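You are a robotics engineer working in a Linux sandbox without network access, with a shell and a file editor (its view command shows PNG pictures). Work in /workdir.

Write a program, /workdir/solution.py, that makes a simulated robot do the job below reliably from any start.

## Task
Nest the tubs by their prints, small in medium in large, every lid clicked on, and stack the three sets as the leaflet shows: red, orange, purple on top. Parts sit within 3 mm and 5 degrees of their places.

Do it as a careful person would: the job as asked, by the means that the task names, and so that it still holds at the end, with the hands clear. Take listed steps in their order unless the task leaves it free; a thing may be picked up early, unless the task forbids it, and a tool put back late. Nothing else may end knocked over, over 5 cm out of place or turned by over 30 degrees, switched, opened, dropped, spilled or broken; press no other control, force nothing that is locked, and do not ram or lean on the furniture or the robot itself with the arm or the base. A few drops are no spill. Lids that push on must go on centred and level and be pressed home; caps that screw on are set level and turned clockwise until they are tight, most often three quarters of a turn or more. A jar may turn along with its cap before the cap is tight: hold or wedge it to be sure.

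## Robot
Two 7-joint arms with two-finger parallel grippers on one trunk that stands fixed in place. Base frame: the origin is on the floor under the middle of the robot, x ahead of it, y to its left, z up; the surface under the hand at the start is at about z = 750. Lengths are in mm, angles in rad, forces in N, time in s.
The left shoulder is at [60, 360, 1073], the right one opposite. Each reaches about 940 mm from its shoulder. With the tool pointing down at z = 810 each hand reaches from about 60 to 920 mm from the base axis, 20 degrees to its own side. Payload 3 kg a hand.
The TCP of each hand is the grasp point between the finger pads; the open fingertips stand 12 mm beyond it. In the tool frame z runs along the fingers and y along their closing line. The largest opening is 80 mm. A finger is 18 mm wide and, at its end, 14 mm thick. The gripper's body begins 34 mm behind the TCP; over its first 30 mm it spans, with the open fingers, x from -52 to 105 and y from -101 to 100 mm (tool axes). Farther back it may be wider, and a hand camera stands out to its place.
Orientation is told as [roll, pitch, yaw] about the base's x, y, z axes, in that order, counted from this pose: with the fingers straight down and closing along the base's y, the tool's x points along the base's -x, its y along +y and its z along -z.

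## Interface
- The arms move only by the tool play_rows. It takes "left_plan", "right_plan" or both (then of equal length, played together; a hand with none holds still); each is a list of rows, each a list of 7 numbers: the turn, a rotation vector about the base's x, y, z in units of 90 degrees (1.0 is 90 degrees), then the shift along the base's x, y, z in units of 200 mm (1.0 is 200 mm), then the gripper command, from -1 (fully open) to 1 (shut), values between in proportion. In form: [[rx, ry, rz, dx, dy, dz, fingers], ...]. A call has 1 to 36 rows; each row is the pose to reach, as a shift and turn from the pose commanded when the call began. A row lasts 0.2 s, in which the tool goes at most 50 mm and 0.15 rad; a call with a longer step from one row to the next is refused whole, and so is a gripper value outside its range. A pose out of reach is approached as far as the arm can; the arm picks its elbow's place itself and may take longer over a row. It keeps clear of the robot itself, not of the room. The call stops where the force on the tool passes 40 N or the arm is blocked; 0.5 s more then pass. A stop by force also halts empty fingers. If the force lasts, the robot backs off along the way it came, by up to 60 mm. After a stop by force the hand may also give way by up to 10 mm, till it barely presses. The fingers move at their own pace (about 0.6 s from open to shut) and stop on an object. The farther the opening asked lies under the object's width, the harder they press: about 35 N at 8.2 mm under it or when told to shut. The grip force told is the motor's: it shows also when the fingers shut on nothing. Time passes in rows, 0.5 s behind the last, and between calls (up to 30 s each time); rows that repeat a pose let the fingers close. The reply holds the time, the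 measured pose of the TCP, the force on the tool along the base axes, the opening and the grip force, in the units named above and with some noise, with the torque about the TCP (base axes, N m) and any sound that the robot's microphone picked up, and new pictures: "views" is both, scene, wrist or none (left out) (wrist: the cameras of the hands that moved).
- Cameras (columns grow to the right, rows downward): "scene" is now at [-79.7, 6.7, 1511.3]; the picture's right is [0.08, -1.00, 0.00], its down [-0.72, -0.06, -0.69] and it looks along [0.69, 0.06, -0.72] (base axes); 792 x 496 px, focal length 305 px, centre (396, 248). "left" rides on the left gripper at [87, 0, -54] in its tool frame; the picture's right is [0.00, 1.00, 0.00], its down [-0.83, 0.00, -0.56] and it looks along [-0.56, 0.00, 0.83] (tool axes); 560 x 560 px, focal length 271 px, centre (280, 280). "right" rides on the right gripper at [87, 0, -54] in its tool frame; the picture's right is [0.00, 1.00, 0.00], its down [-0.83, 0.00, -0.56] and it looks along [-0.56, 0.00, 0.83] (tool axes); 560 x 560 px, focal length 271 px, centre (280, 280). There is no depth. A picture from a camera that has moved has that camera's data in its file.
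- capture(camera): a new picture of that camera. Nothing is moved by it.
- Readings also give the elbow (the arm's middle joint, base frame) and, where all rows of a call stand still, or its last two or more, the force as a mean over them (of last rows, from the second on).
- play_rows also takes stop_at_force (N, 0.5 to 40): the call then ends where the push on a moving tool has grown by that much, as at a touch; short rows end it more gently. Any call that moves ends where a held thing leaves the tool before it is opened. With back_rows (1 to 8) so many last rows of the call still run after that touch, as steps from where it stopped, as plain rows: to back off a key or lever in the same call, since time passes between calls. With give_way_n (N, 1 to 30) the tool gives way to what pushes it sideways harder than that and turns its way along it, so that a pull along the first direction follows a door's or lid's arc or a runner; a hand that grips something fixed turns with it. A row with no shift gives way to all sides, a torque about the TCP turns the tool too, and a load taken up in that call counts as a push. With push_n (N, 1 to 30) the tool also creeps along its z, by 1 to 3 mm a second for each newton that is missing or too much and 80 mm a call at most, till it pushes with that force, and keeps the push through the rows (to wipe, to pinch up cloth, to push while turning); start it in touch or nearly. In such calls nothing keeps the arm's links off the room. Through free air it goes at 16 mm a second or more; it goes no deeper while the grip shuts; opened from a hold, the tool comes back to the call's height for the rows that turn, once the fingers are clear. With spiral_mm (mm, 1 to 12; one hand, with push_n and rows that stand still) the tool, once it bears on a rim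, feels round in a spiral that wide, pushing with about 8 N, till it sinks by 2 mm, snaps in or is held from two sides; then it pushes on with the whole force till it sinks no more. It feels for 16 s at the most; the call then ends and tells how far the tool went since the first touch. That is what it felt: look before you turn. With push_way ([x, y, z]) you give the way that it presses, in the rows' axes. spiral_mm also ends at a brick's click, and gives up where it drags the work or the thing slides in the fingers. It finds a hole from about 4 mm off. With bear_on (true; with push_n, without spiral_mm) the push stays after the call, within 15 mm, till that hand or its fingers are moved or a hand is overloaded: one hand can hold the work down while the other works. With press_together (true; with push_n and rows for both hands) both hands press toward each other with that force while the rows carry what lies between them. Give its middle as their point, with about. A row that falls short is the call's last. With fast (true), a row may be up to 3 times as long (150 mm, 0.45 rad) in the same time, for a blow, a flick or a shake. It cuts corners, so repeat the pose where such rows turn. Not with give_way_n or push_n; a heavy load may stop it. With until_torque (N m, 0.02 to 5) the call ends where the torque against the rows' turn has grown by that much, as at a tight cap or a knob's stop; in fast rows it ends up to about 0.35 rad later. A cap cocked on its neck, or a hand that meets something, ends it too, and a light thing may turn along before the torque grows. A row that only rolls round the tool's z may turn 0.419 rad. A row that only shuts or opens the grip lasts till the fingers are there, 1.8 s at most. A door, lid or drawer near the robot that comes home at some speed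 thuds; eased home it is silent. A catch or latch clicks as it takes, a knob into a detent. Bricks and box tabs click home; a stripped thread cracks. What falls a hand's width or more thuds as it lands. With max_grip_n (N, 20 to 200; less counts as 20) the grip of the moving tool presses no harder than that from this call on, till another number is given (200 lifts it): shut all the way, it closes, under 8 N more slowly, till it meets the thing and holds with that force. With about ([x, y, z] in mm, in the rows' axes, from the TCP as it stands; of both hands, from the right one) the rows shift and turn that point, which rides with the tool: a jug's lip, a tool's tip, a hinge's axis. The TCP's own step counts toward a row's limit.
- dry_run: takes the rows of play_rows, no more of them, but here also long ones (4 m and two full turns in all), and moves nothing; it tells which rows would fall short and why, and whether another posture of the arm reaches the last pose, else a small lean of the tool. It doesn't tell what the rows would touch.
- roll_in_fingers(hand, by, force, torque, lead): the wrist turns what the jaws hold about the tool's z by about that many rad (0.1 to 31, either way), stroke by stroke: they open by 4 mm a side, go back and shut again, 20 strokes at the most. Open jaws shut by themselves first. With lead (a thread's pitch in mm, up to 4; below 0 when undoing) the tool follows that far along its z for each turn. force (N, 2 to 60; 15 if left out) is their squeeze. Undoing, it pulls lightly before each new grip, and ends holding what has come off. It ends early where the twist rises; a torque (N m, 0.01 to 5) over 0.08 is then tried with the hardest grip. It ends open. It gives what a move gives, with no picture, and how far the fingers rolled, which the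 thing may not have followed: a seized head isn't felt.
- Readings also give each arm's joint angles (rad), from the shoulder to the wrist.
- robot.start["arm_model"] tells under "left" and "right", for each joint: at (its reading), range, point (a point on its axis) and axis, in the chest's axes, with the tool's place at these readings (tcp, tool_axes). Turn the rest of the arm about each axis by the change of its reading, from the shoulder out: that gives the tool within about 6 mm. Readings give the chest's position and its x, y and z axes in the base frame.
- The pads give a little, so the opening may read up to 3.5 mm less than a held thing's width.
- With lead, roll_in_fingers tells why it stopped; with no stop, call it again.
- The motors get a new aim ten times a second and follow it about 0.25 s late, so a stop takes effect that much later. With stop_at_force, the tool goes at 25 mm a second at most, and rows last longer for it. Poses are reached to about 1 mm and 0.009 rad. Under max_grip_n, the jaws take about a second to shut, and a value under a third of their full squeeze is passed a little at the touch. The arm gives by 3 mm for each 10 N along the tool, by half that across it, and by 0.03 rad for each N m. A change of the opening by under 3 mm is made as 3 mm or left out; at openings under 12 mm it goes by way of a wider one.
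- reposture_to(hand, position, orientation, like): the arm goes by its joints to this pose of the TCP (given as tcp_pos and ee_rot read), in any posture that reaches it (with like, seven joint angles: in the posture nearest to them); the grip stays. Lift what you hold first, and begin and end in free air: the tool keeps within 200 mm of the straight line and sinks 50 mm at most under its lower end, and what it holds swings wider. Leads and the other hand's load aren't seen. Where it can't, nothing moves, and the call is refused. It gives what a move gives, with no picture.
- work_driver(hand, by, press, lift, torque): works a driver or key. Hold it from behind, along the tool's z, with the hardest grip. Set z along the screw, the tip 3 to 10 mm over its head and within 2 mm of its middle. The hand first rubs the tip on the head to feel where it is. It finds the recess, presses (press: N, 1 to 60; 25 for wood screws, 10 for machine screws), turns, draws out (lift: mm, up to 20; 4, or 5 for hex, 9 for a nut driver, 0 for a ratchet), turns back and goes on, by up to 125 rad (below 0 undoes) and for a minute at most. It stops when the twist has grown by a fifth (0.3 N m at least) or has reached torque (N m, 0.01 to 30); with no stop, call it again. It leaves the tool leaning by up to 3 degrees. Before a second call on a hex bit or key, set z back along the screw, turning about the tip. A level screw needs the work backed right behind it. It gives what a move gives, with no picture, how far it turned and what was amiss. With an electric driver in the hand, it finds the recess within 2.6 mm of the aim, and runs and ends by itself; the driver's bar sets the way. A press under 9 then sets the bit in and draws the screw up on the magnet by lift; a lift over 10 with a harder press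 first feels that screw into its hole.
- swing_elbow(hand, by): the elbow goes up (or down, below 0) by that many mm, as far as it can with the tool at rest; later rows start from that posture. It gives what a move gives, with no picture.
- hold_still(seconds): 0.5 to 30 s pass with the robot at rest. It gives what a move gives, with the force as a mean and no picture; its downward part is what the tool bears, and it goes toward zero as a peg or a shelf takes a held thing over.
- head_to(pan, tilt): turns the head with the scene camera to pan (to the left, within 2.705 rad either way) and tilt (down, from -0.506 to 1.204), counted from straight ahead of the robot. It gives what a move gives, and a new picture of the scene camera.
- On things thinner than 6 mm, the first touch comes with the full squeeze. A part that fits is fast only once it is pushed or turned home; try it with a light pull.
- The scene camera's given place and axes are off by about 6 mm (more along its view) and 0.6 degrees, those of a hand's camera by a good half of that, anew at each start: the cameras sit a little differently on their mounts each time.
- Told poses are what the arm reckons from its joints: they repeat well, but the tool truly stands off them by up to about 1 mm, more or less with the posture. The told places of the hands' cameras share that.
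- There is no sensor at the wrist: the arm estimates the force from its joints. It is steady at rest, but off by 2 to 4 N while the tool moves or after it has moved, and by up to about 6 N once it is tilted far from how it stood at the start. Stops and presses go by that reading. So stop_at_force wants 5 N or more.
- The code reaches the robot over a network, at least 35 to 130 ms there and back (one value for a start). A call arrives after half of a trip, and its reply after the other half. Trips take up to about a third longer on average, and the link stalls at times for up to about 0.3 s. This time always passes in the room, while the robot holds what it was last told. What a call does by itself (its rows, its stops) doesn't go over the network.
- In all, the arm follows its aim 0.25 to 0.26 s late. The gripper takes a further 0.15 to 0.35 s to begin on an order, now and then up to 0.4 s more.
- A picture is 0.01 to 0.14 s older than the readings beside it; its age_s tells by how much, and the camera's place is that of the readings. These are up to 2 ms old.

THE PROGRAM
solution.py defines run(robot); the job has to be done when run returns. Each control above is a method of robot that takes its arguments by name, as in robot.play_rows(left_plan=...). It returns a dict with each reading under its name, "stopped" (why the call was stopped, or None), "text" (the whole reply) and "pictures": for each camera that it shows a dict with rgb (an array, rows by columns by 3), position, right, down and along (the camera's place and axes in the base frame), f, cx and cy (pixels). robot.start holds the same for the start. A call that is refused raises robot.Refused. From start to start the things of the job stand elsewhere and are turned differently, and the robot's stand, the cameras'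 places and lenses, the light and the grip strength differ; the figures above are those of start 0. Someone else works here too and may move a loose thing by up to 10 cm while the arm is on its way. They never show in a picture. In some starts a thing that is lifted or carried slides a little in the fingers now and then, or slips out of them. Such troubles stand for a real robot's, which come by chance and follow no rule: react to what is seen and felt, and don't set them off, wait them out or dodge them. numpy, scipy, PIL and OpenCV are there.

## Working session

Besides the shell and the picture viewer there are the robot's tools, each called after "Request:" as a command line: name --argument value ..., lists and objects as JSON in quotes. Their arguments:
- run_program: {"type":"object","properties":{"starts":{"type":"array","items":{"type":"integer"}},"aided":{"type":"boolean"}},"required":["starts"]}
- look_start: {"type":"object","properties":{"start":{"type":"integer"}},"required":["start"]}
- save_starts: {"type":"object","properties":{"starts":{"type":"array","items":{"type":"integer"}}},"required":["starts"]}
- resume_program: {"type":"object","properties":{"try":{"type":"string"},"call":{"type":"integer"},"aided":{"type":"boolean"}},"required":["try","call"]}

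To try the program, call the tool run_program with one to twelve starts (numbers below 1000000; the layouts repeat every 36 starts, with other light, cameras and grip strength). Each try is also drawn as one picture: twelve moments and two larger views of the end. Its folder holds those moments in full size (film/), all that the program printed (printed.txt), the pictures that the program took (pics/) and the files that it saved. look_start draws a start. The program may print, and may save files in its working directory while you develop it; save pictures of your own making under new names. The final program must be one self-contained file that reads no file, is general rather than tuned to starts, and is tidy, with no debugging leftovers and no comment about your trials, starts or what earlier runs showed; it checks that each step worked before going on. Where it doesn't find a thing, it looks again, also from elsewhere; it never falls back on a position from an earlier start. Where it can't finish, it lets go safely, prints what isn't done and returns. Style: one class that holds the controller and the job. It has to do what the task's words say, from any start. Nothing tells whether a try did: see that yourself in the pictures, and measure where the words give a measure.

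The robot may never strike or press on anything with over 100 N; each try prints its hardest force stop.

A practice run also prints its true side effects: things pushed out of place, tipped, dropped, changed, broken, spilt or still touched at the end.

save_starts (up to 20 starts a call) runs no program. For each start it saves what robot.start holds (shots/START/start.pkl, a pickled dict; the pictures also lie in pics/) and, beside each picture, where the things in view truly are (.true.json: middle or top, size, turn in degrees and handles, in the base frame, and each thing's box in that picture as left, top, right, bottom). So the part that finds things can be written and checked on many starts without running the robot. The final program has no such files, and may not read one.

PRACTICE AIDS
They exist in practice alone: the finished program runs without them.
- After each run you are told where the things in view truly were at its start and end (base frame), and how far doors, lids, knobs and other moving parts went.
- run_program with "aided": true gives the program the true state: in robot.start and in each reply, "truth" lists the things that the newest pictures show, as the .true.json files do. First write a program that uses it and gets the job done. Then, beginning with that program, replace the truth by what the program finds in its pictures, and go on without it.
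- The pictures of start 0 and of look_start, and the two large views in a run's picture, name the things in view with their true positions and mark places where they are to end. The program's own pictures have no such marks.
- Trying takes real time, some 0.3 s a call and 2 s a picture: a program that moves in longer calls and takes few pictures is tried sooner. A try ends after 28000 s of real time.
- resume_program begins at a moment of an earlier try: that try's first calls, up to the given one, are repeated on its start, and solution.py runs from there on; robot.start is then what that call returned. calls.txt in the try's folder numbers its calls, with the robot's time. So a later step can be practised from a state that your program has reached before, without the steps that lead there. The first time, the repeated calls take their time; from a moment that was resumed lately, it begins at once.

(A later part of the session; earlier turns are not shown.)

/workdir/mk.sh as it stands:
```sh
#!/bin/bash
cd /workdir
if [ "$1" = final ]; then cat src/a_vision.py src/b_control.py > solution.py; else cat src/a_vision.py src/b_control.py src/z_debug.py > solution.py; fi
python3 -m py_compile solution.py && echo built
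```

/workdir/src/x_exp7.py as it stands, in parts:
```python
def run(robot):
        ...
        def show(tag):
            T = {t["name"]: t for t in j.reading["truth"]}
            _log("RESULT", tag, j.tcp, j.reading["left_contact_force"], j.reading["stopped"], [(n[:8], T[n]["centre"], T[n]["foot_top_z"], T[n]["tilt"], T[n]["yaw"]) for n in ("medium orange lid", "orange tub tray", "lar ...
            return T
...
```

Request:
resume_program --try "028_start54" --call 455 --aided true

```text
start 54: the program ran to its end; ended at 1115 s after 389 calls; force stops 3, the hardest at 472 N; side effects: none; picture: runs/030_start54/film.png
truly, at the start (base frame, mm): large printed tub middle [882.0, -97.0, 784.0], turned -29.0 degrees; medium printed tub middle [777.0, 89.0, 778.0], turned -91.0 degrees; small printed tub middle [655.0, 120.0, 772.0], turned -166.0 degrees; large orange print tub middle [816.0, 511.0, 789.0], turned -90.0 degrees; medium orange print tub middle [731.0, 369.0, 783.0], turned -90.0 degrees; small orange print tub middle [585.0, 529.0, 777.0], turned -90.0 degrees; large grape print tub middle [804.0, -397.0, 789.0], turned -89.0 degrees; medium grape print tub middle [717.0, -256.0, 783.0], turned -89.0 degrees; small grape print tub middle [573.0, -417.0, 777.0], turned -89.0 degrees; large lid middle [791.0, 220.0, 755.0], turned -91.0 degrees; medium lid middle [711.0, -113.0, 755.0], turned -91.0 degrees; small lid middle [657.0, 1.0, 755.0], turned -102.0 degrees; large orange lid middle [606.0, 383.0, 760.0], turned -90.0 degrees; medium orange lid middle [692.0, 519.0, 760.0], turned -90.0 degrees; small orange lid middle [834.0, 367.0, 760.0], turned -90.0 degrees; large purple lid middle [592.0, -271.0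, 760.0], turned -89.0 degrees
truly, at the end (base frame, mm): large printed tub middle [472.0, -83.0, 784.0], turned -26.0 degrees; medium printed tub middle [473.0, -82.0, 781.0], turned -90.0 degrees; small printed tub middle [472.0, -82.0, 778.0], turned -165.0 degrees; large orange print tub middle [472.0, -83.0, 850.0], turned -90.0 degrees; medium orange print tub middle [473.0, -85.0, 847.0], turned -90.0 degrees; small orange print tub middle [472.0, -85.0, 844.0], turned -179.0 degrees; large grape print tub middle [804.0, -397.0, 789.0], turned -89.0 degrees; medium grape print tub middle [717.0, -256.0, 783.0], turned -89.0 degrees; small grape print tub middle [573.0, -417.0, 777.0], turned -89.0 degrees; large lid middle [472.0, -83.0, 816.0], turned -161.0 degrees; large orange lid middle [607.0, 383.0, 760.0], turned -90.0 degrees; medium orange lid middle [737.0, 478.0, 760.0], turned 41.0 degrees; small orange lid middle [472.0, -85.0, 864.0], turned -90.0 degrees; large purple lid middle [592.0, -271.0, 760.0], turned -89.0 degrees; medium purple lid middle [680.0, -406.0, 760.0], turned -89.0 degrees; small purple lid middle [820.0, -253.0, 760.0], turned -89.0 degrees
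```

```bash
cd /workdir && ./mk.sh; d=$(ls -d runs/* | tail -1); echo $d; grep RESULT $d/log.txt | cut -c8-300 | sed 's/medium o/M/g; s/orange t/T/; s/large or/L/; s/\.0//g' | head -90; tail $d/printed.txt
```

```text
built
runs/030_start54
None {'name': 'Mrange lid', 'centre': [692, 519, 760], 'size': [102, 102, 10], 'yaw': -90, 'tilt': 0, 'foot_top_z': [755, 764]}
touch90 z 771.4  ('M', [692, 519, 760], 0, -90) [('M', [691, 519, 769], 0, -90), ('L', [606, 383, 760], 0, -90)]
free90 z 772.8  ('M', [691, 519, 760], 0, -90) [('M', [689, 519, 769], 0, -90), ('L', [606, 383, 760], 0, -90)]
touch81 z 771.4  ('M', [690, 519, 760], 0, -90) [('M', [688, 519, 769], 0, -90), ('L', [606, 383, 760], 0, -90)]
touch72 z 771.4  ('M', [691, 519, 760], 0, -90) [('M', [691, 520, 769], 0, -90), ('L', [606, 383, 760], 0, -90)]
EVENT touch90 down [690.9 519.4 775.7] [-0.2, -1.6, 3.1] on the tool passed its limit at 198 N (the reading [('M', [710, 523, 760], 0, -67), ('L', [606, 383, 760], 0, -90)]
touch90 z 775.7 E ('M', [691, 519, 760], 0, -90) [('M', [710, 523, 760], 0, -67), ('L', [606, 383, 760], 0, -90)]
free90 z 771.8  ('M', [710, 523, 760], 0, -67) [('M', [709, 523, 769], 0, -67), ('L', [606, 383, 760], 0, -90)]
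touch81 z 771.4  ('M', [691, 519, 760], 0, -72) [('M', [690, 520, 769], 0, -72), ('L', [606, 383, 760], 0, -90)]
touch72 z 771.6  ('M', [691, 520, 760], 0, -72) [('M', [690, 521, 769], 0, -72), ('L', [606, 383, 760], 0, -90)]
touch90 z 771.2  ('M', [692, 518, 760], 0, -72) [('M', [691, 519, 769], 0, -72), ('L', [606, 383, 760], 0, -90)]
free90 z 773.2  ('M', [691, 521, 760], 0, -72) [('M', [690, 521, 769], 0, -72), ('L', [606, 383, 760], 0, -90)]
touch81 z 771.4  ('M', [691, 519, 760], 0, -72) [('M', [690, 519, 769], 0, -72), ('L', [606, 383, 760], 0, -90)]
touch72 z 771.6  ('M', [691, 518, 760], 0, -73) [('M', [691, 518, 769], 0, -73), ('L', [606, 383, 760], 0, -90)]
touch90 z 771.3  ('M', [692, 519, 760], 0, -72) [('M', [691, 518, 769], 0, -71), ('L', [606, 383, 760], 0, -90)]
free90 z 773  ('M', [691, 519, 760], 0, -72) [('M', [690, 519, 770], 0, -73), ('L', [606, 383, 760], 0, -90)]
touch81 z 771.4  ('M', [690, 519, 760], 0, -71) [('M', [689, 519, 770], 0, -72), ('L', [606, 383, 760], 0, -90)]
touch72 z 771.4  ('M', [692, 520, 760], 0, -72) [('M', [691, 520, 769], 0, -72), ('L', [606, 383, 760], 0, -90)]
touch90 z 771.4  ('M', [691, 518, 760], 0, -72) [('M', [690, 518, 769], 0, -72), ('L', [606, 383, 760], 0, -90)]
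free90 z 772.4  ('M', [691, 519, 760], 0, -72) [('M', [690, 519, 770], 0, -72), ('L', [606, 383, 760], 0, -90)]
touch81 z 771.4  ('M', [692, 519, 760], 0, -72) [('M', [692, 518, 770], 0, -72), ('L', [606, 383, 760], 0, -90)]
touch72 z 771.5  ('M', [691, 519, 760], 0, -72) [('M', [691, 519, 769], 0, -72), ('L', [606, 383, 760], 0, -90)]
touch90 z 771.1  ('M', [692, 520, 760], 0, -72) [('M', [691, 520, 769], 0, -72), ('L', [606, 383, 760], 0, -90)]
free90 z 772.9  ('M', [691, 518, 760], 0, -72) [('M', [690, 518, 769], 0, -72), ('L', [606, 383, 760], 0, -90)]
touch81 z 771.3  ('M', [691, 518, 760], 0, -72) [('M', [690, 518, 769], 0, -72), ('L', [606, 383, 760], 0, -90)]
touch72 z 771.4  ('M', [691, 518, 760], 0, -72) [('M', [691, 518, 769], 0, -72), ('L', [606, 383, 760], 0, -90)]
touch90 z 771.3  ('M', [692, 519, 760], 0, -72) [('M', [690, 518, 769], 0, -72), ('L', [606, 383, 760], 0, -90)]
free90 z 773.2  ('M', [691, 517, 760], 0, -72) [('M', [690, 517, 770], 0, -72), ('L', [606, 383, 760], 0, -90)]
touch81 z 771.2  ('M', [691, 519, 760], 0, -72) [('M', [691, 519, 770], 0, -73), ('L', [606, 383, 760], 0, -90)]
touch72 z 771.3  ('M', [691, 519, 760], 0, -72) [('M', [690, 519, 769], 0, -72), ('L', [606, 383, 760], 0, -90)]
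touch90 z 771.6  ('M', [692, 521, 760], 0, -72) [('M', [691, 521, 768], 0, -72), ('L', [606, 383, 760], 0, -90)]
free90 z 772.6  ('M', [691, 518, 760], 0, -72) [('M', [690, 518, 769], 0, -72), ('L', [606, 383, 760], 0, -90)]
touch81 z 771.4  ('M', [691, 519, 760], 0, -72) [('M', [691, 520, 769], 0, -72), ('L', [606, 383, 760], 0, -90)]
touch72 z 771.3  ('M', [692, 520, 760], 0, -72) [('M', [691, 520, 769], 0, -68), ('L', [606, 383, 760], 0, -90)]
touch90 z 771.5  ('M', [690, 518, 760], 0, -72) [('M', [688, 518, 770], 0, -72), ('L', [606, 383, 760], 0, -90)]
free90 z 772.4  ('M', [691, 518, 760], 0, -72) [('M', [690, 518, 770], 0, -73), ('L', [606, 383, 760], 0, -90)]
touch81 z 771.2  ('M', [691, 519, 760], 0, -72) [('M', [690, 519, 770], 0, -72), ('L', [606, 383, 760], 0, -90)]
touch72 z 771.4  ('M', [691, 519, 760], 0, -72) [('M', [691, 519, 770], 0, -72), ('L', [606, 383, 760], 0, -90)]
touch90 z 771.3  ('M', [691, 519, 760], 0, -72) [('M', [690, 519, 769], 0, -72), ('L', [606, 383, 760], 0, -90)]
free90 z 772.8  ('M', [691, 518, 760], 0, -72) [('M', [690, 518, 770], 0, -72), ('L', [606, 383, 760], 0, -90)]
EVENT touch81 down [707.4 545.1 798.9] [0.7, 0.2, 3] on the tool passed its limit at 319 N (the reading [('M', [793, 524, 760], 0, 20), ('L', [607, 383, 760], 0, -90)]
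touch81 z 798.9 E ('M', [691, 519, 760], 0, -72) [('M', [793, 524, 760], 0, 20), ('L', [607, 383, 760], 0, -90)]
touch72 z 771.2  ('M', [793, 524, 760], 0, 20) [('M', [792, 525, 769], 0, 20), ('L', [607, 383, 760], 0, -90)]
touch90 z 771.5  ('M', [692, 523, 760], 0, 18) [('M', [691, 523, 769], 0, 18), ('L', [607, 383, 760], 0, -90)]
free90 z 772.7  ('M', [691, 519, 760], 0, 18) [('M', [690, 519, 769], 0, 18), ('L', [607, 383, 760], 0, -90)]
touch81 z 771.3  ('M', [690, 518, 760], 0, 18) [('M', [688, 519, 769], 0, 18), ('L', [607, 383, 760], 0, -90)]
touch72 z 771.5  ('M', [692, 519, 760], 0, 18) [('M', [691, 519, 769], 0, 18), ('L', [607, 383, 760], 0, -90)]
touch90 z 771.3  ('M', [692, 519, 760], 0, 18) [('M', [691, 519, 769], 0, 18), ('L', [607, 383, 760], 0, -90)]
free90 z 772.8  ('M', [691, 519, 760], 0, 18) [('M', [689, 519, 770], 0, 18), ('L', [607, 383, 760], 0, -90)]
touch81 z 771.2  ('M', [691, 519, 760], 0, 18) [('M', [690, 518, 770], 0, 18), ('L', [607, 383, 760], 0, -90)]
touch72 z 771.3  ('M', [691, 518, 760], 0, 18) [('M', [691, 518, 770], 0, 18), ('L', [607, 383, 760], 0, -90)]
touch90 z 771.3  ('M', [692, 519, 760], 0, 18) [('M', [691, 519, 769], 0, 18), ('L', [607, 383, 760], 0, -90)]
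free90 z 772.8  ('M', [691, 519, 760], 0, 18) [('M', [690, 518, 769], 0, 18), ('L', [607, 383, 760], 0, -90)]
touch81 z 771.2  ('M', [691, 518, 760], 0, 18) [('M', [690, 518, 769], 0, 18), ('L', [607, 383, 760], 0, -90)]
touch72 z 771.3  ('M', [691, 520, 760], 0, 18) [('M', [690, 520, 769], 0, 17), ('L', [607, 383, 760], 0, -90)]
touch90 z 771.6  ('M', [691, 519, 760], 0, 18) [('M', [690, 519, 769], 0, 18), ('L', [607, 383, 760], 0, -90)]
free90 z 772.9  ('M', [691, 519, 760], 0, 18) [('M', [690, 519, 769], 0, 18), ('L', [607, 383, 760], 0, -90)]
touch81 z 771.2  ('M', [691, 519, 760], 0, 18) [('M', [689, 519, 769], 0, 18), ('L', [607, 383, 760], 0, -90)]
EVENT touch72 down [725.5 543.1 812.3] [-1.7, 1, -1.7] on the tool passed its limit at 472 N (the reading [('M', [737, 478, 760], 0, 41), ('L', [607, 383, 760], 0, -90)]
touch72 z 812.3 E ('M', [691, 518, 760], 0, 18) [('M', [737, 478, 760], 0, 41), ('L', [607, 383, 760], 0, -90)]
```

```bash
cd /workdir && cat mk.sh && wc -l src/*.py && cat src/b_control.py
```

```text
#!/bin/bash
cd /workdir
if [ "$1" = final ]; then cat src/a_vision.py src/b_control.py > solution.py; else cat src/a_vision.py src/b_control.py src/z_debug.py > solution.py; fi
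python3 -m py_compile solution.py && echo built
   380 src/a_vision.py
   374 src/a_vision_v024.py
   563 src/b_control.py
   498 src/b_control_v020.py
   552 src/b_control_v024.py
    31 src/x_exp1.py
    39 src/x_exp2.py
    32 src/x_exp3.py
     9 src/x_exp4.py
    38 src/x_exp5.py
    46 src/x_exp6.py
    30 src/x_exp7.py
    45 src/x_exp8.py
    12 src/x_stress.py
    23 src/y_resume.py
    81 src/z_debug.py
  2753 total


# ---------------------------------------------------------------- the controller

class TubStacker:
    """Drives the robot through the leaflet's 18 steps. A step that can't be done raises RuntimeError."""

    def __init__(self, robot):
        self.robot = robot
        self.reading = robot.start
        self.aim = {hand: self.pose(hand) for hand in SIDES}
        self.opening = {hand: 80.0 for hand in SIDES}
        self.mount = {hand: np.zeros(6) for hand in SIDES}
        self.hand = "left"      # the hand at work; the other one is parked
        self.view = None        # the newest picture
        self.held = None
        self.grip_view = None   # the held part as it looked when it was gripped
        self.hang = None        # the held part's foot, from the TCP
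        self.snapped = False    # whether a lid was heard to click
        self.area = None        # the sides of the area known to be free of other things
        self.loose = []         # parts that still lie about
        self.stack = []         # parts in place
        self.steps = [new_part(kind, size, colour) for colour in COLOURS
                      for kind, sizes in (("tub", SIZES), ("lid", SIZES[::-1])) for size in sizes]

    # ------------------------------------------------------------ moving

    def pose(self, hand):
        return (np.array(self.reading[f"{hand}_tcp_pos"], float),
                Rotation.from_euler("xyz", self.reading[f"{hand}_ee_rot"]))

    @property
    def tcp(self):
        return self.pose(self.hand)[0]

    @property
    def load(self):
        return self.reading[f"{self.hand}_contact_force"][2]

    def move(self, position=None, turn=None, opening=None, step=48.0, rest=0, **options):
        """Move the working hand in a straight line, `step` mm a row. Returns whether it was stopped."""
        hand = self.hand
        start, start_turn = self.aim[hand]
        position = start if position is None else position
        turn = start_turn if turn is None else turn
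        if opening is not None:
            self.opening[hand] = opening
        shift, swing = position - start, (turn * start_turn.inv()).as_rotvec()
        count = max(np.linalg.norm(shift) / step, np.linalg.norm(swing) / 0.14, 1)
        calls = int(np.ceil(count / 30))
        count = int(np.ceil(count / calls))
        row = np.concatenate([swing / (np.pi / 2), shift / 200]) / (calls * count)
        rows = [(row * (i + 1)).tolist() + [1 - self.opening[hand] / 40] for i in range(count)]
        for _ in range(calls):
            self.reading = self.robot.play_rows(**{f"{hand}_plan": rows + rows[-1:] * rest}, **options)
            self.snapped |= "snap" in self.reading["text"]
            if self.reading["stopped"]:
                break
        stopped = bool(self.reading["stopped"])
        short = stopped or "out of reach" in self.reading["text"] or np.linalg.norm(self.tcp - position) > 15
        self.aim[hand] = self.pose(hand) if short else (position, turn)
        return stopped

    def shift(self, by, **options):
        return self.move(self.aim[self.hand][0] + by, **options)

    def lower_to(self, position, step=5.0, force=8.0):
        """Go down to the position, trimming off the arm's present error, or until something is
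        touched. Returns whether it was."""
        error = self.tcp - self.aim[self.hand][0]
        return self.move(position - 0.5 * FLAT * error, step=step, stop_at_force=force)

    def travel(self, position, turn, opening=None):
        """Go up, across and down to the position. Returns whether the hand got there."""
        start = self.aim[self.hand][0]
        level = max(start[2], min(position[2], HIGH + 40))
        legs = [(start * FLAT + UP * level, None, None)] if level > start[2] + 5 else []
        legs += [(position * FLAT + UP * level, turn, opening)] if level > position[2] + 5 else []
        stopped = any(self.move(*leg) for leg in legs + [(position, turn, opening)])
        return not stopped and np.linalg.norm(self.tcp - position) < 6

    def park(self):
        self.travel(np.array([400.0, SIDES[self.hand] * 450, HIGH + 30]), turned())

    def untwist(self):
        """Bring a twisted upper arm back to its first posture: the arm's errors change with the posture."""
        joints = f"{self.hand}_joint angles"
        if abs(self.reading[joints][2]) > 0.9:
            self.park()
            with contextlib.suppress(self.robot.Refused):
                self.reading = self.robot.reposture_to(hand=self.hand, position=self.tcp.tolist(),
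                                                       orientation=[0.0, 0.0, 0.0], like=self.robot.start[joints])
                self.aim[self.hand] = self.pose(self.hand)

    def use(self, hand):
        if hand != self.hand:
            self.park()
            self.hand = hand

    def use_nearer_hand(self, part):
        self.use(min(SIDES, key=lambda hand: distance(SHOULDERS[hand], part.foot)))

    def grasp_turn(self, part):
        """The yaw at which the gripper's body best clears the other parts and stays over the free area."""
        others = [other for other in self.loose + self.stack if other is not part]

        def cost(yaw):
            points = hand_underside(part.foot + UP * grip_height(part), turned(yaw))
            overhang = (points[:, :2] @ self.area[:, :2].T + self.area[:, 2]).max()
            return 10 * max(0, 14 - clearance(points, others)) + max(0, overhang - 10) + abs(yaw) / 15

        return turned(min(range(-90, 91, 18), key=cost))

    # ------------------------------------------------------------ looking

    def look(self):
        hand = self.hand
        picture = self.robot.capture(camera=hand)["pictures"][hand]
        self.view = make_view(picture, self.mount[hand], *self.pose(hand), self.opening[hand])
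        return self.view

    def sight_loose(self, x, y):
        """The loose parts seen from high above a spot, or from as near to it as the hand reaches."""
        out = np.array([x, y]) - SHOULDERS[self.hand]
        x, y = SHOULDERS[self.hand] + unit(out) * min(np.linalg.norm(out), 740)
        self.travel(np.array([x, y, HIGH]), turned(), 80.0)
        view = self.look()
        for part in self.stack:
            hide(view, hull_points(part, part.foot, 6.0))
        return sight_parts(view)

    def survey(self):
        """Find all 18 parts."""
        seen = []
        for dx, dy in ((0, 0), (-70, 50), (40, -60)):
            for hand, x, y in SURVEY:
                self.use(hand)
                seen += self.sight_loose(x + dx, y + dy)
            self.identify(merge_sightings(seen))
            missing = [name(part) for part in self.steps if part.foot is None]
            if not missing:
                self.loose = list(self.steps)
                corners = [hull_points(part, part.foot)[:, :2] for part in self.loose]
                self.area = ConvexHull(np.vstack(corners + list(SHOULDERS.values()))).equations
                return
        raise RuntimeError("can't find the " + ", ".join(missing))

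    def identify(self, found):
        """Give the tubs of each size to the sets, once two of their three prints are plain to see,
        and give each step its part's place."""
        for size in SIZES:
            tubs = [part for part in found if (part.kind, part.size) == ("tub", size)]
            best = max(itertools.permutations(tubs, len(COLOURS)), default=(), key=lambda order: sum(
                tub.support * (0.5 + share(tub.votes, i)) for i, tub in enumerate(order)))
            if sum(share(tub.votes, i) > 0.6 for i, tub in enumerate(best)) >= 2:
                for tub, colour in zip(best, COLOURS):
                    tub.colour = colour
        for part in self.steps:
            part.foot = next((other.foot for other in found if name(other) == name(part)), None)

    def search(self, part):
        """Find a loose part again: from above its last place, round that, and then all over the table."""
        last = part.foot
        near = [(self.hand, last[0] + x, last[1] + y) for x, y in ((10, 0), (-80, 90), (-80, -90), (70, 0))]
        for hand, x, y in near + list(SURVEY):
            self.use(hand)
            for found in sorted(self.sight_loose(x, y), key=lambda found: distance(found.foot, last)):
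                if self.is_same(found, part):
                    part.foot = found.foot
                    return
        raise RuntimeError(f"can't find the {name(part)}")

    def is_same(self, found, part):
        """Whether a sighting shows this part: by its colour or print, or else by where the others are."""
        if (found.kind, found.size) != (part.kind, part.size):
            return False
        if part.kind == "lid":
            return found.colour == part.colour
        twins = [other for other in self.loose if (other.kind, other.size) == (part.kind, part.size)]
        if any(twin is not part and distance(twin.foot, found.foot) < 25 for twin in twins):
            return False
        if found.votes.max() > 40 + 3 * np.median(found.votes):
            return COLOURS[found.votes.argmax()] == part.colour
        return min(twins, key=lambda twin: distance(twin.foot, found.foot)) is part

    def calibrate(self, base):
        """Find how the working hand's camera sits on its mount, from views all round the base tub."""
        rim = UP * (height(base) - LIP[1])
        for _ in range(3):
            self.untwist()
            self.search(base)
            views, rims = [], []
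            for yaw, pitch, beyond, above in CALIBRATION:
                self.move(base.foot + rim + UP * above + turned(yaw).apply(AHEAD * beyond), turned(yaw, pitch))
                view = self.look()
                foot, support = fit_part(view, base, base.foot, reach=14, depth=14)
                if support > 0.65:
                    views.append(view)
                    rims.append(foot + rim)
            while len(views) >= len(CALIBRATION) - 2:
                mount, misses = solve_mount(views, rims, TABLE + rim[2])
                if misses.max() < 1.0:
                    self.mount[self.hand] = mount
                    return
                del views[misses.argmax()], rims[misses.argmax()]
        raise RuntimeError(f"can't calibrate the {self.hand} camera")

    def measure_loose(self, part):
        """Refine a loose part's place from where the hand is. Returns whether it is seen there."""
        foot, support = fit_part(self.look(), part, part.foot, reach=14, depth=8)
        if support >= 0.6:
            part.foot = foot
        return support >= 0.6

    def view_stack(self, middle, summit):
        beyond, above = (80, 235) if self.held else (55, 140)
        self.travel(middle * FLAT + AHEAD * beyond + UP * (summit + above), turned())
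        view = self.look()
        if self.held:
            hide(view, hull_points(self.held, view.tcp - UP * grip_height(self.held), 3.0))
        return view

    def find_stack(self, outer, summit):
        """Look down on the stack, and round about if it was moved, and update its place from that of
        its widest top part. Returns the view."""
        for offset in (0, 0, 75, 0, -75, 0, 0):
            view = self.view_stack(outer.foot + AHEAD * offset, summit)
            fits = [fit_part(view, outer, outer.foot, reach=8)]
            if fits[0][1] < 0.6:
                fits = [fit for fit in sightings(view, outer, outer.foot[2]) if distance(fit[0], outer.foot) < 130]
            if fits:
                foot = fits[0][0]
                moved = (foot if outer.kind == "tub" else at_level(view, outer, foot, outer.foot[2])) - outer.foot
                for part in self.stack + [outer] * (outer not in self.stack):
                    part.foot = part.foot + moved
                if offset == 0 and np.linalg.norm(moved) < 12:
                    self.measure_open_tubs(view)
                    return view
        raise RuntimeError("can't find the stack")

    def measure_open_tubs(self, view):
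        """Update the places of the inner tubs that have no lid yet."""
        for tub in self.stack:
            if tub.kind == "tub" and tub.size != "large" and not self.member("lid", tub.size, tub.colour).clicked:
                foot, support = fit_part(view, tub, tub.foot, depth=0)
                if support > 0.7:
                    tub.foot = foot

    def still_held(self):
        """Look whether the held part is still in the fingers, and whether a lid has slid in them."""
        view, part = self.look(), self.held
        if part.kind == "tub":
            return likeness(self.grip_view, view, part) > 0.27
        expected = view.tcp - UP * grip_height(part)
        foot, support = fit_part(view, part, expected, reach=3)
        if support < 0.6 or np.linalg.norm(foot - expected) > 6:
            return False
        if np.linalg.norm(foot - view.tcp - self.hang) > 2:
            self.hang = foot - view.tcp
        return True

    # ------------------------------------------------------------ the base tub

    def choose_site(self, base):
        """A free spot in front of the other parts, within easy reach of both arms."""
        others = [part for part in self.loose if part is not base]
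        front = min(part.foot[0] for part in others)

        def cost(site):
            room = min(distance(site, part.foot) - radius(part) for part in others)
            return 5 * max(0, 175 - room) - site[0] + 0.3 * abs(site[1])

        return min((np.array([x, y, TABLE]) for x in np.arange(front - 100, front + 100, 10)
                    for y in range(-100, 101, 10)), key=cost)

    def fetch_base(self, base):
        """Bring the large red tub, which stands too far off to be reached from above, to a free spot.
        It is pinched by its near wall, with the hand leaning outward."""
        site = self.choose_site(base)
        for _ in range(5):
            self.use_nearer_hand(base)
            out = unit(np.append(base.foot[:2] - SHOULDERS[self.hand], 0))
            heading = np.degrees(np.arctan2(out[1], out[0]))
            slant = np.interp(distance(base.foot, SHOULDERS[self.hand]), (915, 975), (20, 40))
            leaning, upright = (turned(heading, -lean) * turned(90 * SIDES[self.hand]) for lean in (slant, 7))
            back, wall = leaning.apply(UP), UP * (height(base) - 6) - out * (radius(base) - 3.5)
            self.travel(base.foot + wall + back * 100, leaning, 30.0)
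            if self.measure_loose(base):
                base.foot = at_level(self.view, base, base.foot, TABLE)
                self.move(base.foot + wall + back * 35)
                if not self.move(base.foot + wall, step=5, stop_at_force=8):
                    self.carry_base(base, site, wall, upright)
                self.move(opening=28.0, rest=2, max_grip_n=200)
                self.shift(back * 50, step=12)
            self.search(base)
            if distance(base.foot, site) < 40:
                return
        raise RuntimeError(f"can't fetch the {name(base)}")

    def carry_base(self, base, site, wall, turn):
        """Pinch the tub and carry it to the site, just above whatever is in the way."""
        way = np.linspace(base.foot, site, 30)
        level = 18 + max([TABLE + 12] + [top(part) for part in self.loose if part is not base and min(
            distance(place, part.foot) for place in way) < radius(part) + radius(base) + 25])
        self.move(opening=0.0, rest=6, max_grip_n=20)
        for place, pose, step in ((way[2], None, 12), (way[4], turn, 20), (site, turn, 30)):
            pinching = self.reading[f"{self.hand}_grip_width"] > 1.2
            if not pinching or self.move(place * FLAT + UP * level + wall, pose, step=step):
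                break
        base.foot = (self.tcp - wall) * FLAT + UP * TABLE
        if self.reading[f"{self.hand}_grip_width"] > 1.2 and not self.lower_to(base.foot + wall + UP * 12):
            self.lower_to(base.foot + wall - UP * 8, step=1.5, force=6)

    # ------------------------------------------------------------ picking

    def grip(self, part):
        """Put the fingers into the part below them, in a lid right down to the floor of its shallow
        recess, and spread them. Returns whether they went in."""
        grasp = part.foot + UP * grip_height(part)
        if part.kind == "tub":
            inside = not self.lower_to(grasp)
        else:
            inside = not self.lower_to(grasp + UP * 6) and self.lower_to(grasp - UP * 6, step=1.4, force=5)
        if not inside:
            return False
        if part.clicked:
            self.ease_up(0.8)
        self.move(opening=spread(part) + SQUEEZE, rest=2)
        below = grip_height(part) if part.kind == "lid" and not part.clicked else self.tcp[2] - part.foot[2]
        self.held, self.hang = part, AHEAD * GRIP_BIAS - UP * below
        return True

    def ease_up(self, by):
        """Rise by at least that much: fingertips that move while they bear on a lid drag it along."""
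        level = self.tcp[2] + by
        for step in [by + 0.3] + [0.4] * 8:
            self.shift(UP * step, rest=2)
            if self.tcp[2] >= level:
                return

    def release(self):
        """Let go gently, since a jolt shifts the tubs inside, and draw the fingers out."""
        part, self.held = self.held, None
        if part.kind == "lid" and part.size != "large":
            self.ease_up(0.5)
        self.move(opening=spread(part) - 2.2, rest=2)
        self.shift(UP * 2.5, rest=1)
        self.move(opening=spread(part) - 8, rest=1)
        self.shift(UP * 20, step=8)

    def pick(self, part):
        """Pick up a loose part, wherever it is by now."""
        for _ in range(6):
            self.use_nearer_hand(part)
            self.untwist()
            self.travel(part.foot * FLAT + UP * (top(part) + 110), self.grasp_turn(part), spread(part) - 14)
            if self.measure_loose(part):
                self.move(part.foot * FLAT + UP * (top(part) + 45))
                self.lower_to(part.foot * FLAT + UP * (top(part) + 22))
                foot, support = fit_part(self.look(), part, part.foot, depth=0)
                if support > 0.5 and distance(foot, part.foot) < 2 and self.grip(part):
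                    self.grip_view = self.look() if part.kind == "tub" else None
                    if not self.shift(UP * 28, step=10) and self.still_held():
                        return
                    self.put_back()
            self.search(part)
        raise RuntimeError(f"can't pick up the {name(part)}")

    def put_back(self):
        """Set the held part down where it came from."""
        grasp = self.held.foot + UP * grip_height(self.held)
        if distance(self.tcp, grasp) > 20:
            self.travel(grasp * FLAT + UP * (HIGH + 20), self.grasp_turn(self.held))
            self.move(grasp + UP * 80)
        self.lower_to(grasp)
        self.release()

    # ------------------------------------------------------------ placing

    def member(self, kind, size, colour):
        return next(part for part in self.steps if name(part) == name(new_part(kind, size, colour)))

    def outer(self, part):
        """The widest part on top of the stack when this one is added."""
        if (part.kind, part.size) == ("tub", "large"):
            return self.stack[-1]
        return self.member("tub", "large", part.colour)

    def summit(self):
        return max(top(part) for part in self.stack)

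    def seat(self, part):
        """Where the part's foot belongs: a tub's in the middle of the part before it, a lid's on its
        tub. An inner lid, once it is on, is what its tub is centred by."""
        tub = self.member("tub", part.size, part.colour)
        below = self.steps[self.steps.index(tub) - 1]
        if part is tub:
            return below.foot + UP * (LID_FLOOR if below.kind == "lid" else TUB_FLOOR)
        middle = tub if not part.clicked else part if part.size == "large" else below
        return FLAT * middle.foot + UP * (top(tub) - LID_SKIRT)

    def rest(self, part):
        """How far the held part is above its seat."""
        return (self.tcp + self.hang - self.seat(part))[2]

    def set_down(self, part):
        """Lower the held part until something bears it. Returns whether that is at or near its seat."""
        goal = self.seat(part) - self.hang
        touched = self.rest(part) > 12 and self.lower_to(goal + UP * 9)
        touched = touched or self.lower_to(goal - UP * 5, step=1.4, force=6)
        return touched and self.rest(part) < 10

    def bear_down(self, spot, unloaded, force):
        """Push down on the spot, a little harder each time, up to that force or a lid's click."""
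        for _ in range(14):
            if self.snapped or self.load - unloaded > force:
                return
            if self.shift(0.5 * FLAT * (spot - self.tcp) - UP * 2.0, step=1.0):
                return

    def ease_off(self, spot):
        self.move(spot * FLAT + UP * (self.tcp[2] + 0.5), step=4)

    def press_on(self, lid):
        """Press the held lid home."""
        spot = self.tcp
        self.bear_down(spot, self.load, 30)
        self.ease_off(spot)
        lid.clicked = self.snapped or self.rest(lid) < 1.2

    def twist_in(self):
        """Work the held tub's foot down into a lid's recess, which it fits tightly."""
        spot, unloaded = self.tcp, self.load
        for yaw in (8, -8, 8, -8, 8, 0):
            self.bear_down(spot, unloaded, 11)
            self.move(turn=turned(yaw))
        self.ease_off(spot)

    def centre(self, part):
        """Lift the held part a little and set it down again until it lands in the middle of its seat."""
        for tolerance in (0.5, 0.7, 0.9, 1.2):
            self.shift(UP * 6, step=3)
            self.move((self.seat(part) - self.hang) * FLAT + UP * self.aim[self.hand][0][2], step=3)
            if not self.set_down(part):
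                return False
            if distance(self.tcp + self.hang, self.seat(part)) < tolerance:
                break
        return True

    def make_fast(self, part):
        """Finish what setting the part down began. Returns whether it then feels seated."""
        self.snapped = False
        if part.kind == "lid" and not part.clicked:
            self.press_on(part)
            if part.clicked and part.size != "large":
                self.centre(part)
        elif part.kind == "tub" and part.size == "large" and self.rest(part) < 6:
            self.twist_in()
        return self.rest(part) < 2.5 and (part.kind == "tub" or part.clicked)

    def bring(self, part):
        """Carry the held part to the stack and seat it. Returns whether that worked."""
        for _ in range(4):
            self.find_stack(self.outer(part), self.summit())
            self.travel(self.seat(part) * FLAT + UP * (self.summit() + 12 + grip_height(part)), turned())
            seen = self.still_held()
            if self.set_down(part) and (self.make_fast(part) or part.clicked or part.kind == "tub"):
                return True
            self.shift(UP * 15, step=4)
            if not seen:
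                break
        return False

    def leave(self, part):
        """Let go of a part that was set down, and note where it should be."""
        part.foot = FLAT * (self.tcp + self.hang) + UP * (self.seat(part)[2] + max(0, self.rest(part)))
        self.release()

    def inspect(self, part):
        """Look at a part on top of the stack and update its place. Returns whether it is there."""
        outer, summit = self.outer(part), max(self.summit(), top(part))
        before = outer.foot
        covers = (part.kind, part.size) == ("lid", "large")
        view = self.view_stack(part.foot, summit) if covers else self.find_stack(outer, summit)
        foot, support = fit_part(view, part, part.foot + outer.foot - before, reach=12, depth=6)
        if support < 0.6:
            return False
        level = self.seat(part)[2]
        if foot[2] < level + 2.5:
            part.foot = at_level(view, part, foot, level)
        else:
            part.foot, part.clicked = foot, False
        return True

    def set_again(self, part):
        """Grip a part on top of the stack and seat it once more."""
        self.travel(part.foot * FLAT + UP * (max(self.summit(), top(part)) + 25), turned(), spread(part) - 8)
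        if self.grip(part):
            if self.centre(part):
                self.make_fast(part)
            self.leave(part)

    def true_up(self, part):
        """Check a part just set on the stack, and grip and set it again until it sits right.
        Returns False if it isn't on the stack at all."""
        closest = 1.6 if part.kind == "tub" else 1.0 if part.size == "small" else 1.2
        for tolerance in (1.0, 1.1, 1.4, 1.7, 2.0, 2.5):
            if not self.inspect(part):
                return False
            error = np.linalg.norm(part.foot - self.seat(part))
            if error < max(tolerance, closest) and (part.kind == "tub" or part.clicked):
                print(f"The {name(part)} is in place, {error:.1f} mm from its seat.")
                return True
            self.set_again(part)
        raise RuntimeError(f"can't seat the {name(part)}")

    def add(self, part):
        """One step of the leaflet."""
        for _ in range(4):
            self.pick(part)
            origin = part.foot
            if self.bring(part):
                self.leave(part)
            else:
                self.put_back()
                part.foot = self.seat(part)
            if self.true_up(part):
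                self.loose.remove(part)
                self.stack.append(part)
                return
            part.foot, part.clicked = origin, False
            self.search(part)
        raise RuntimeError(f"can't place the {name(part)}")

    # ------------------------------------------------------------ the job

    def start_stack(self, base):
        self.fetch_base(base)
        for hand in sorted(SIDES, key=lambda hand: hand != self.hand):
            self.use(hand)
            self.calibrate(base)
        base.foot = base.foot * FLAT + UP * TABLE
        self.loose.remove(base)
        self.stack.append(base)

    def run(self):
        try:
            self.survey()
            self.start_stack(self.steps[0])
            for part in self.steps[1:]:
                self.add(part)
        except (RuntimeError, self.robot.Refused) as error:
            print(f"Stopped: {error}. Not in place:", ", ".join(name(part) for part in self.steps[len(self.stack):]))
        else:
            print("All three sets are nested, closed and stacked.")
        with contextlib.suppress(self.robot.Refused):
            if self.held:
                self.put_back()
            self.park()


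def run(robot):
    TubStacker(robot).run()
```

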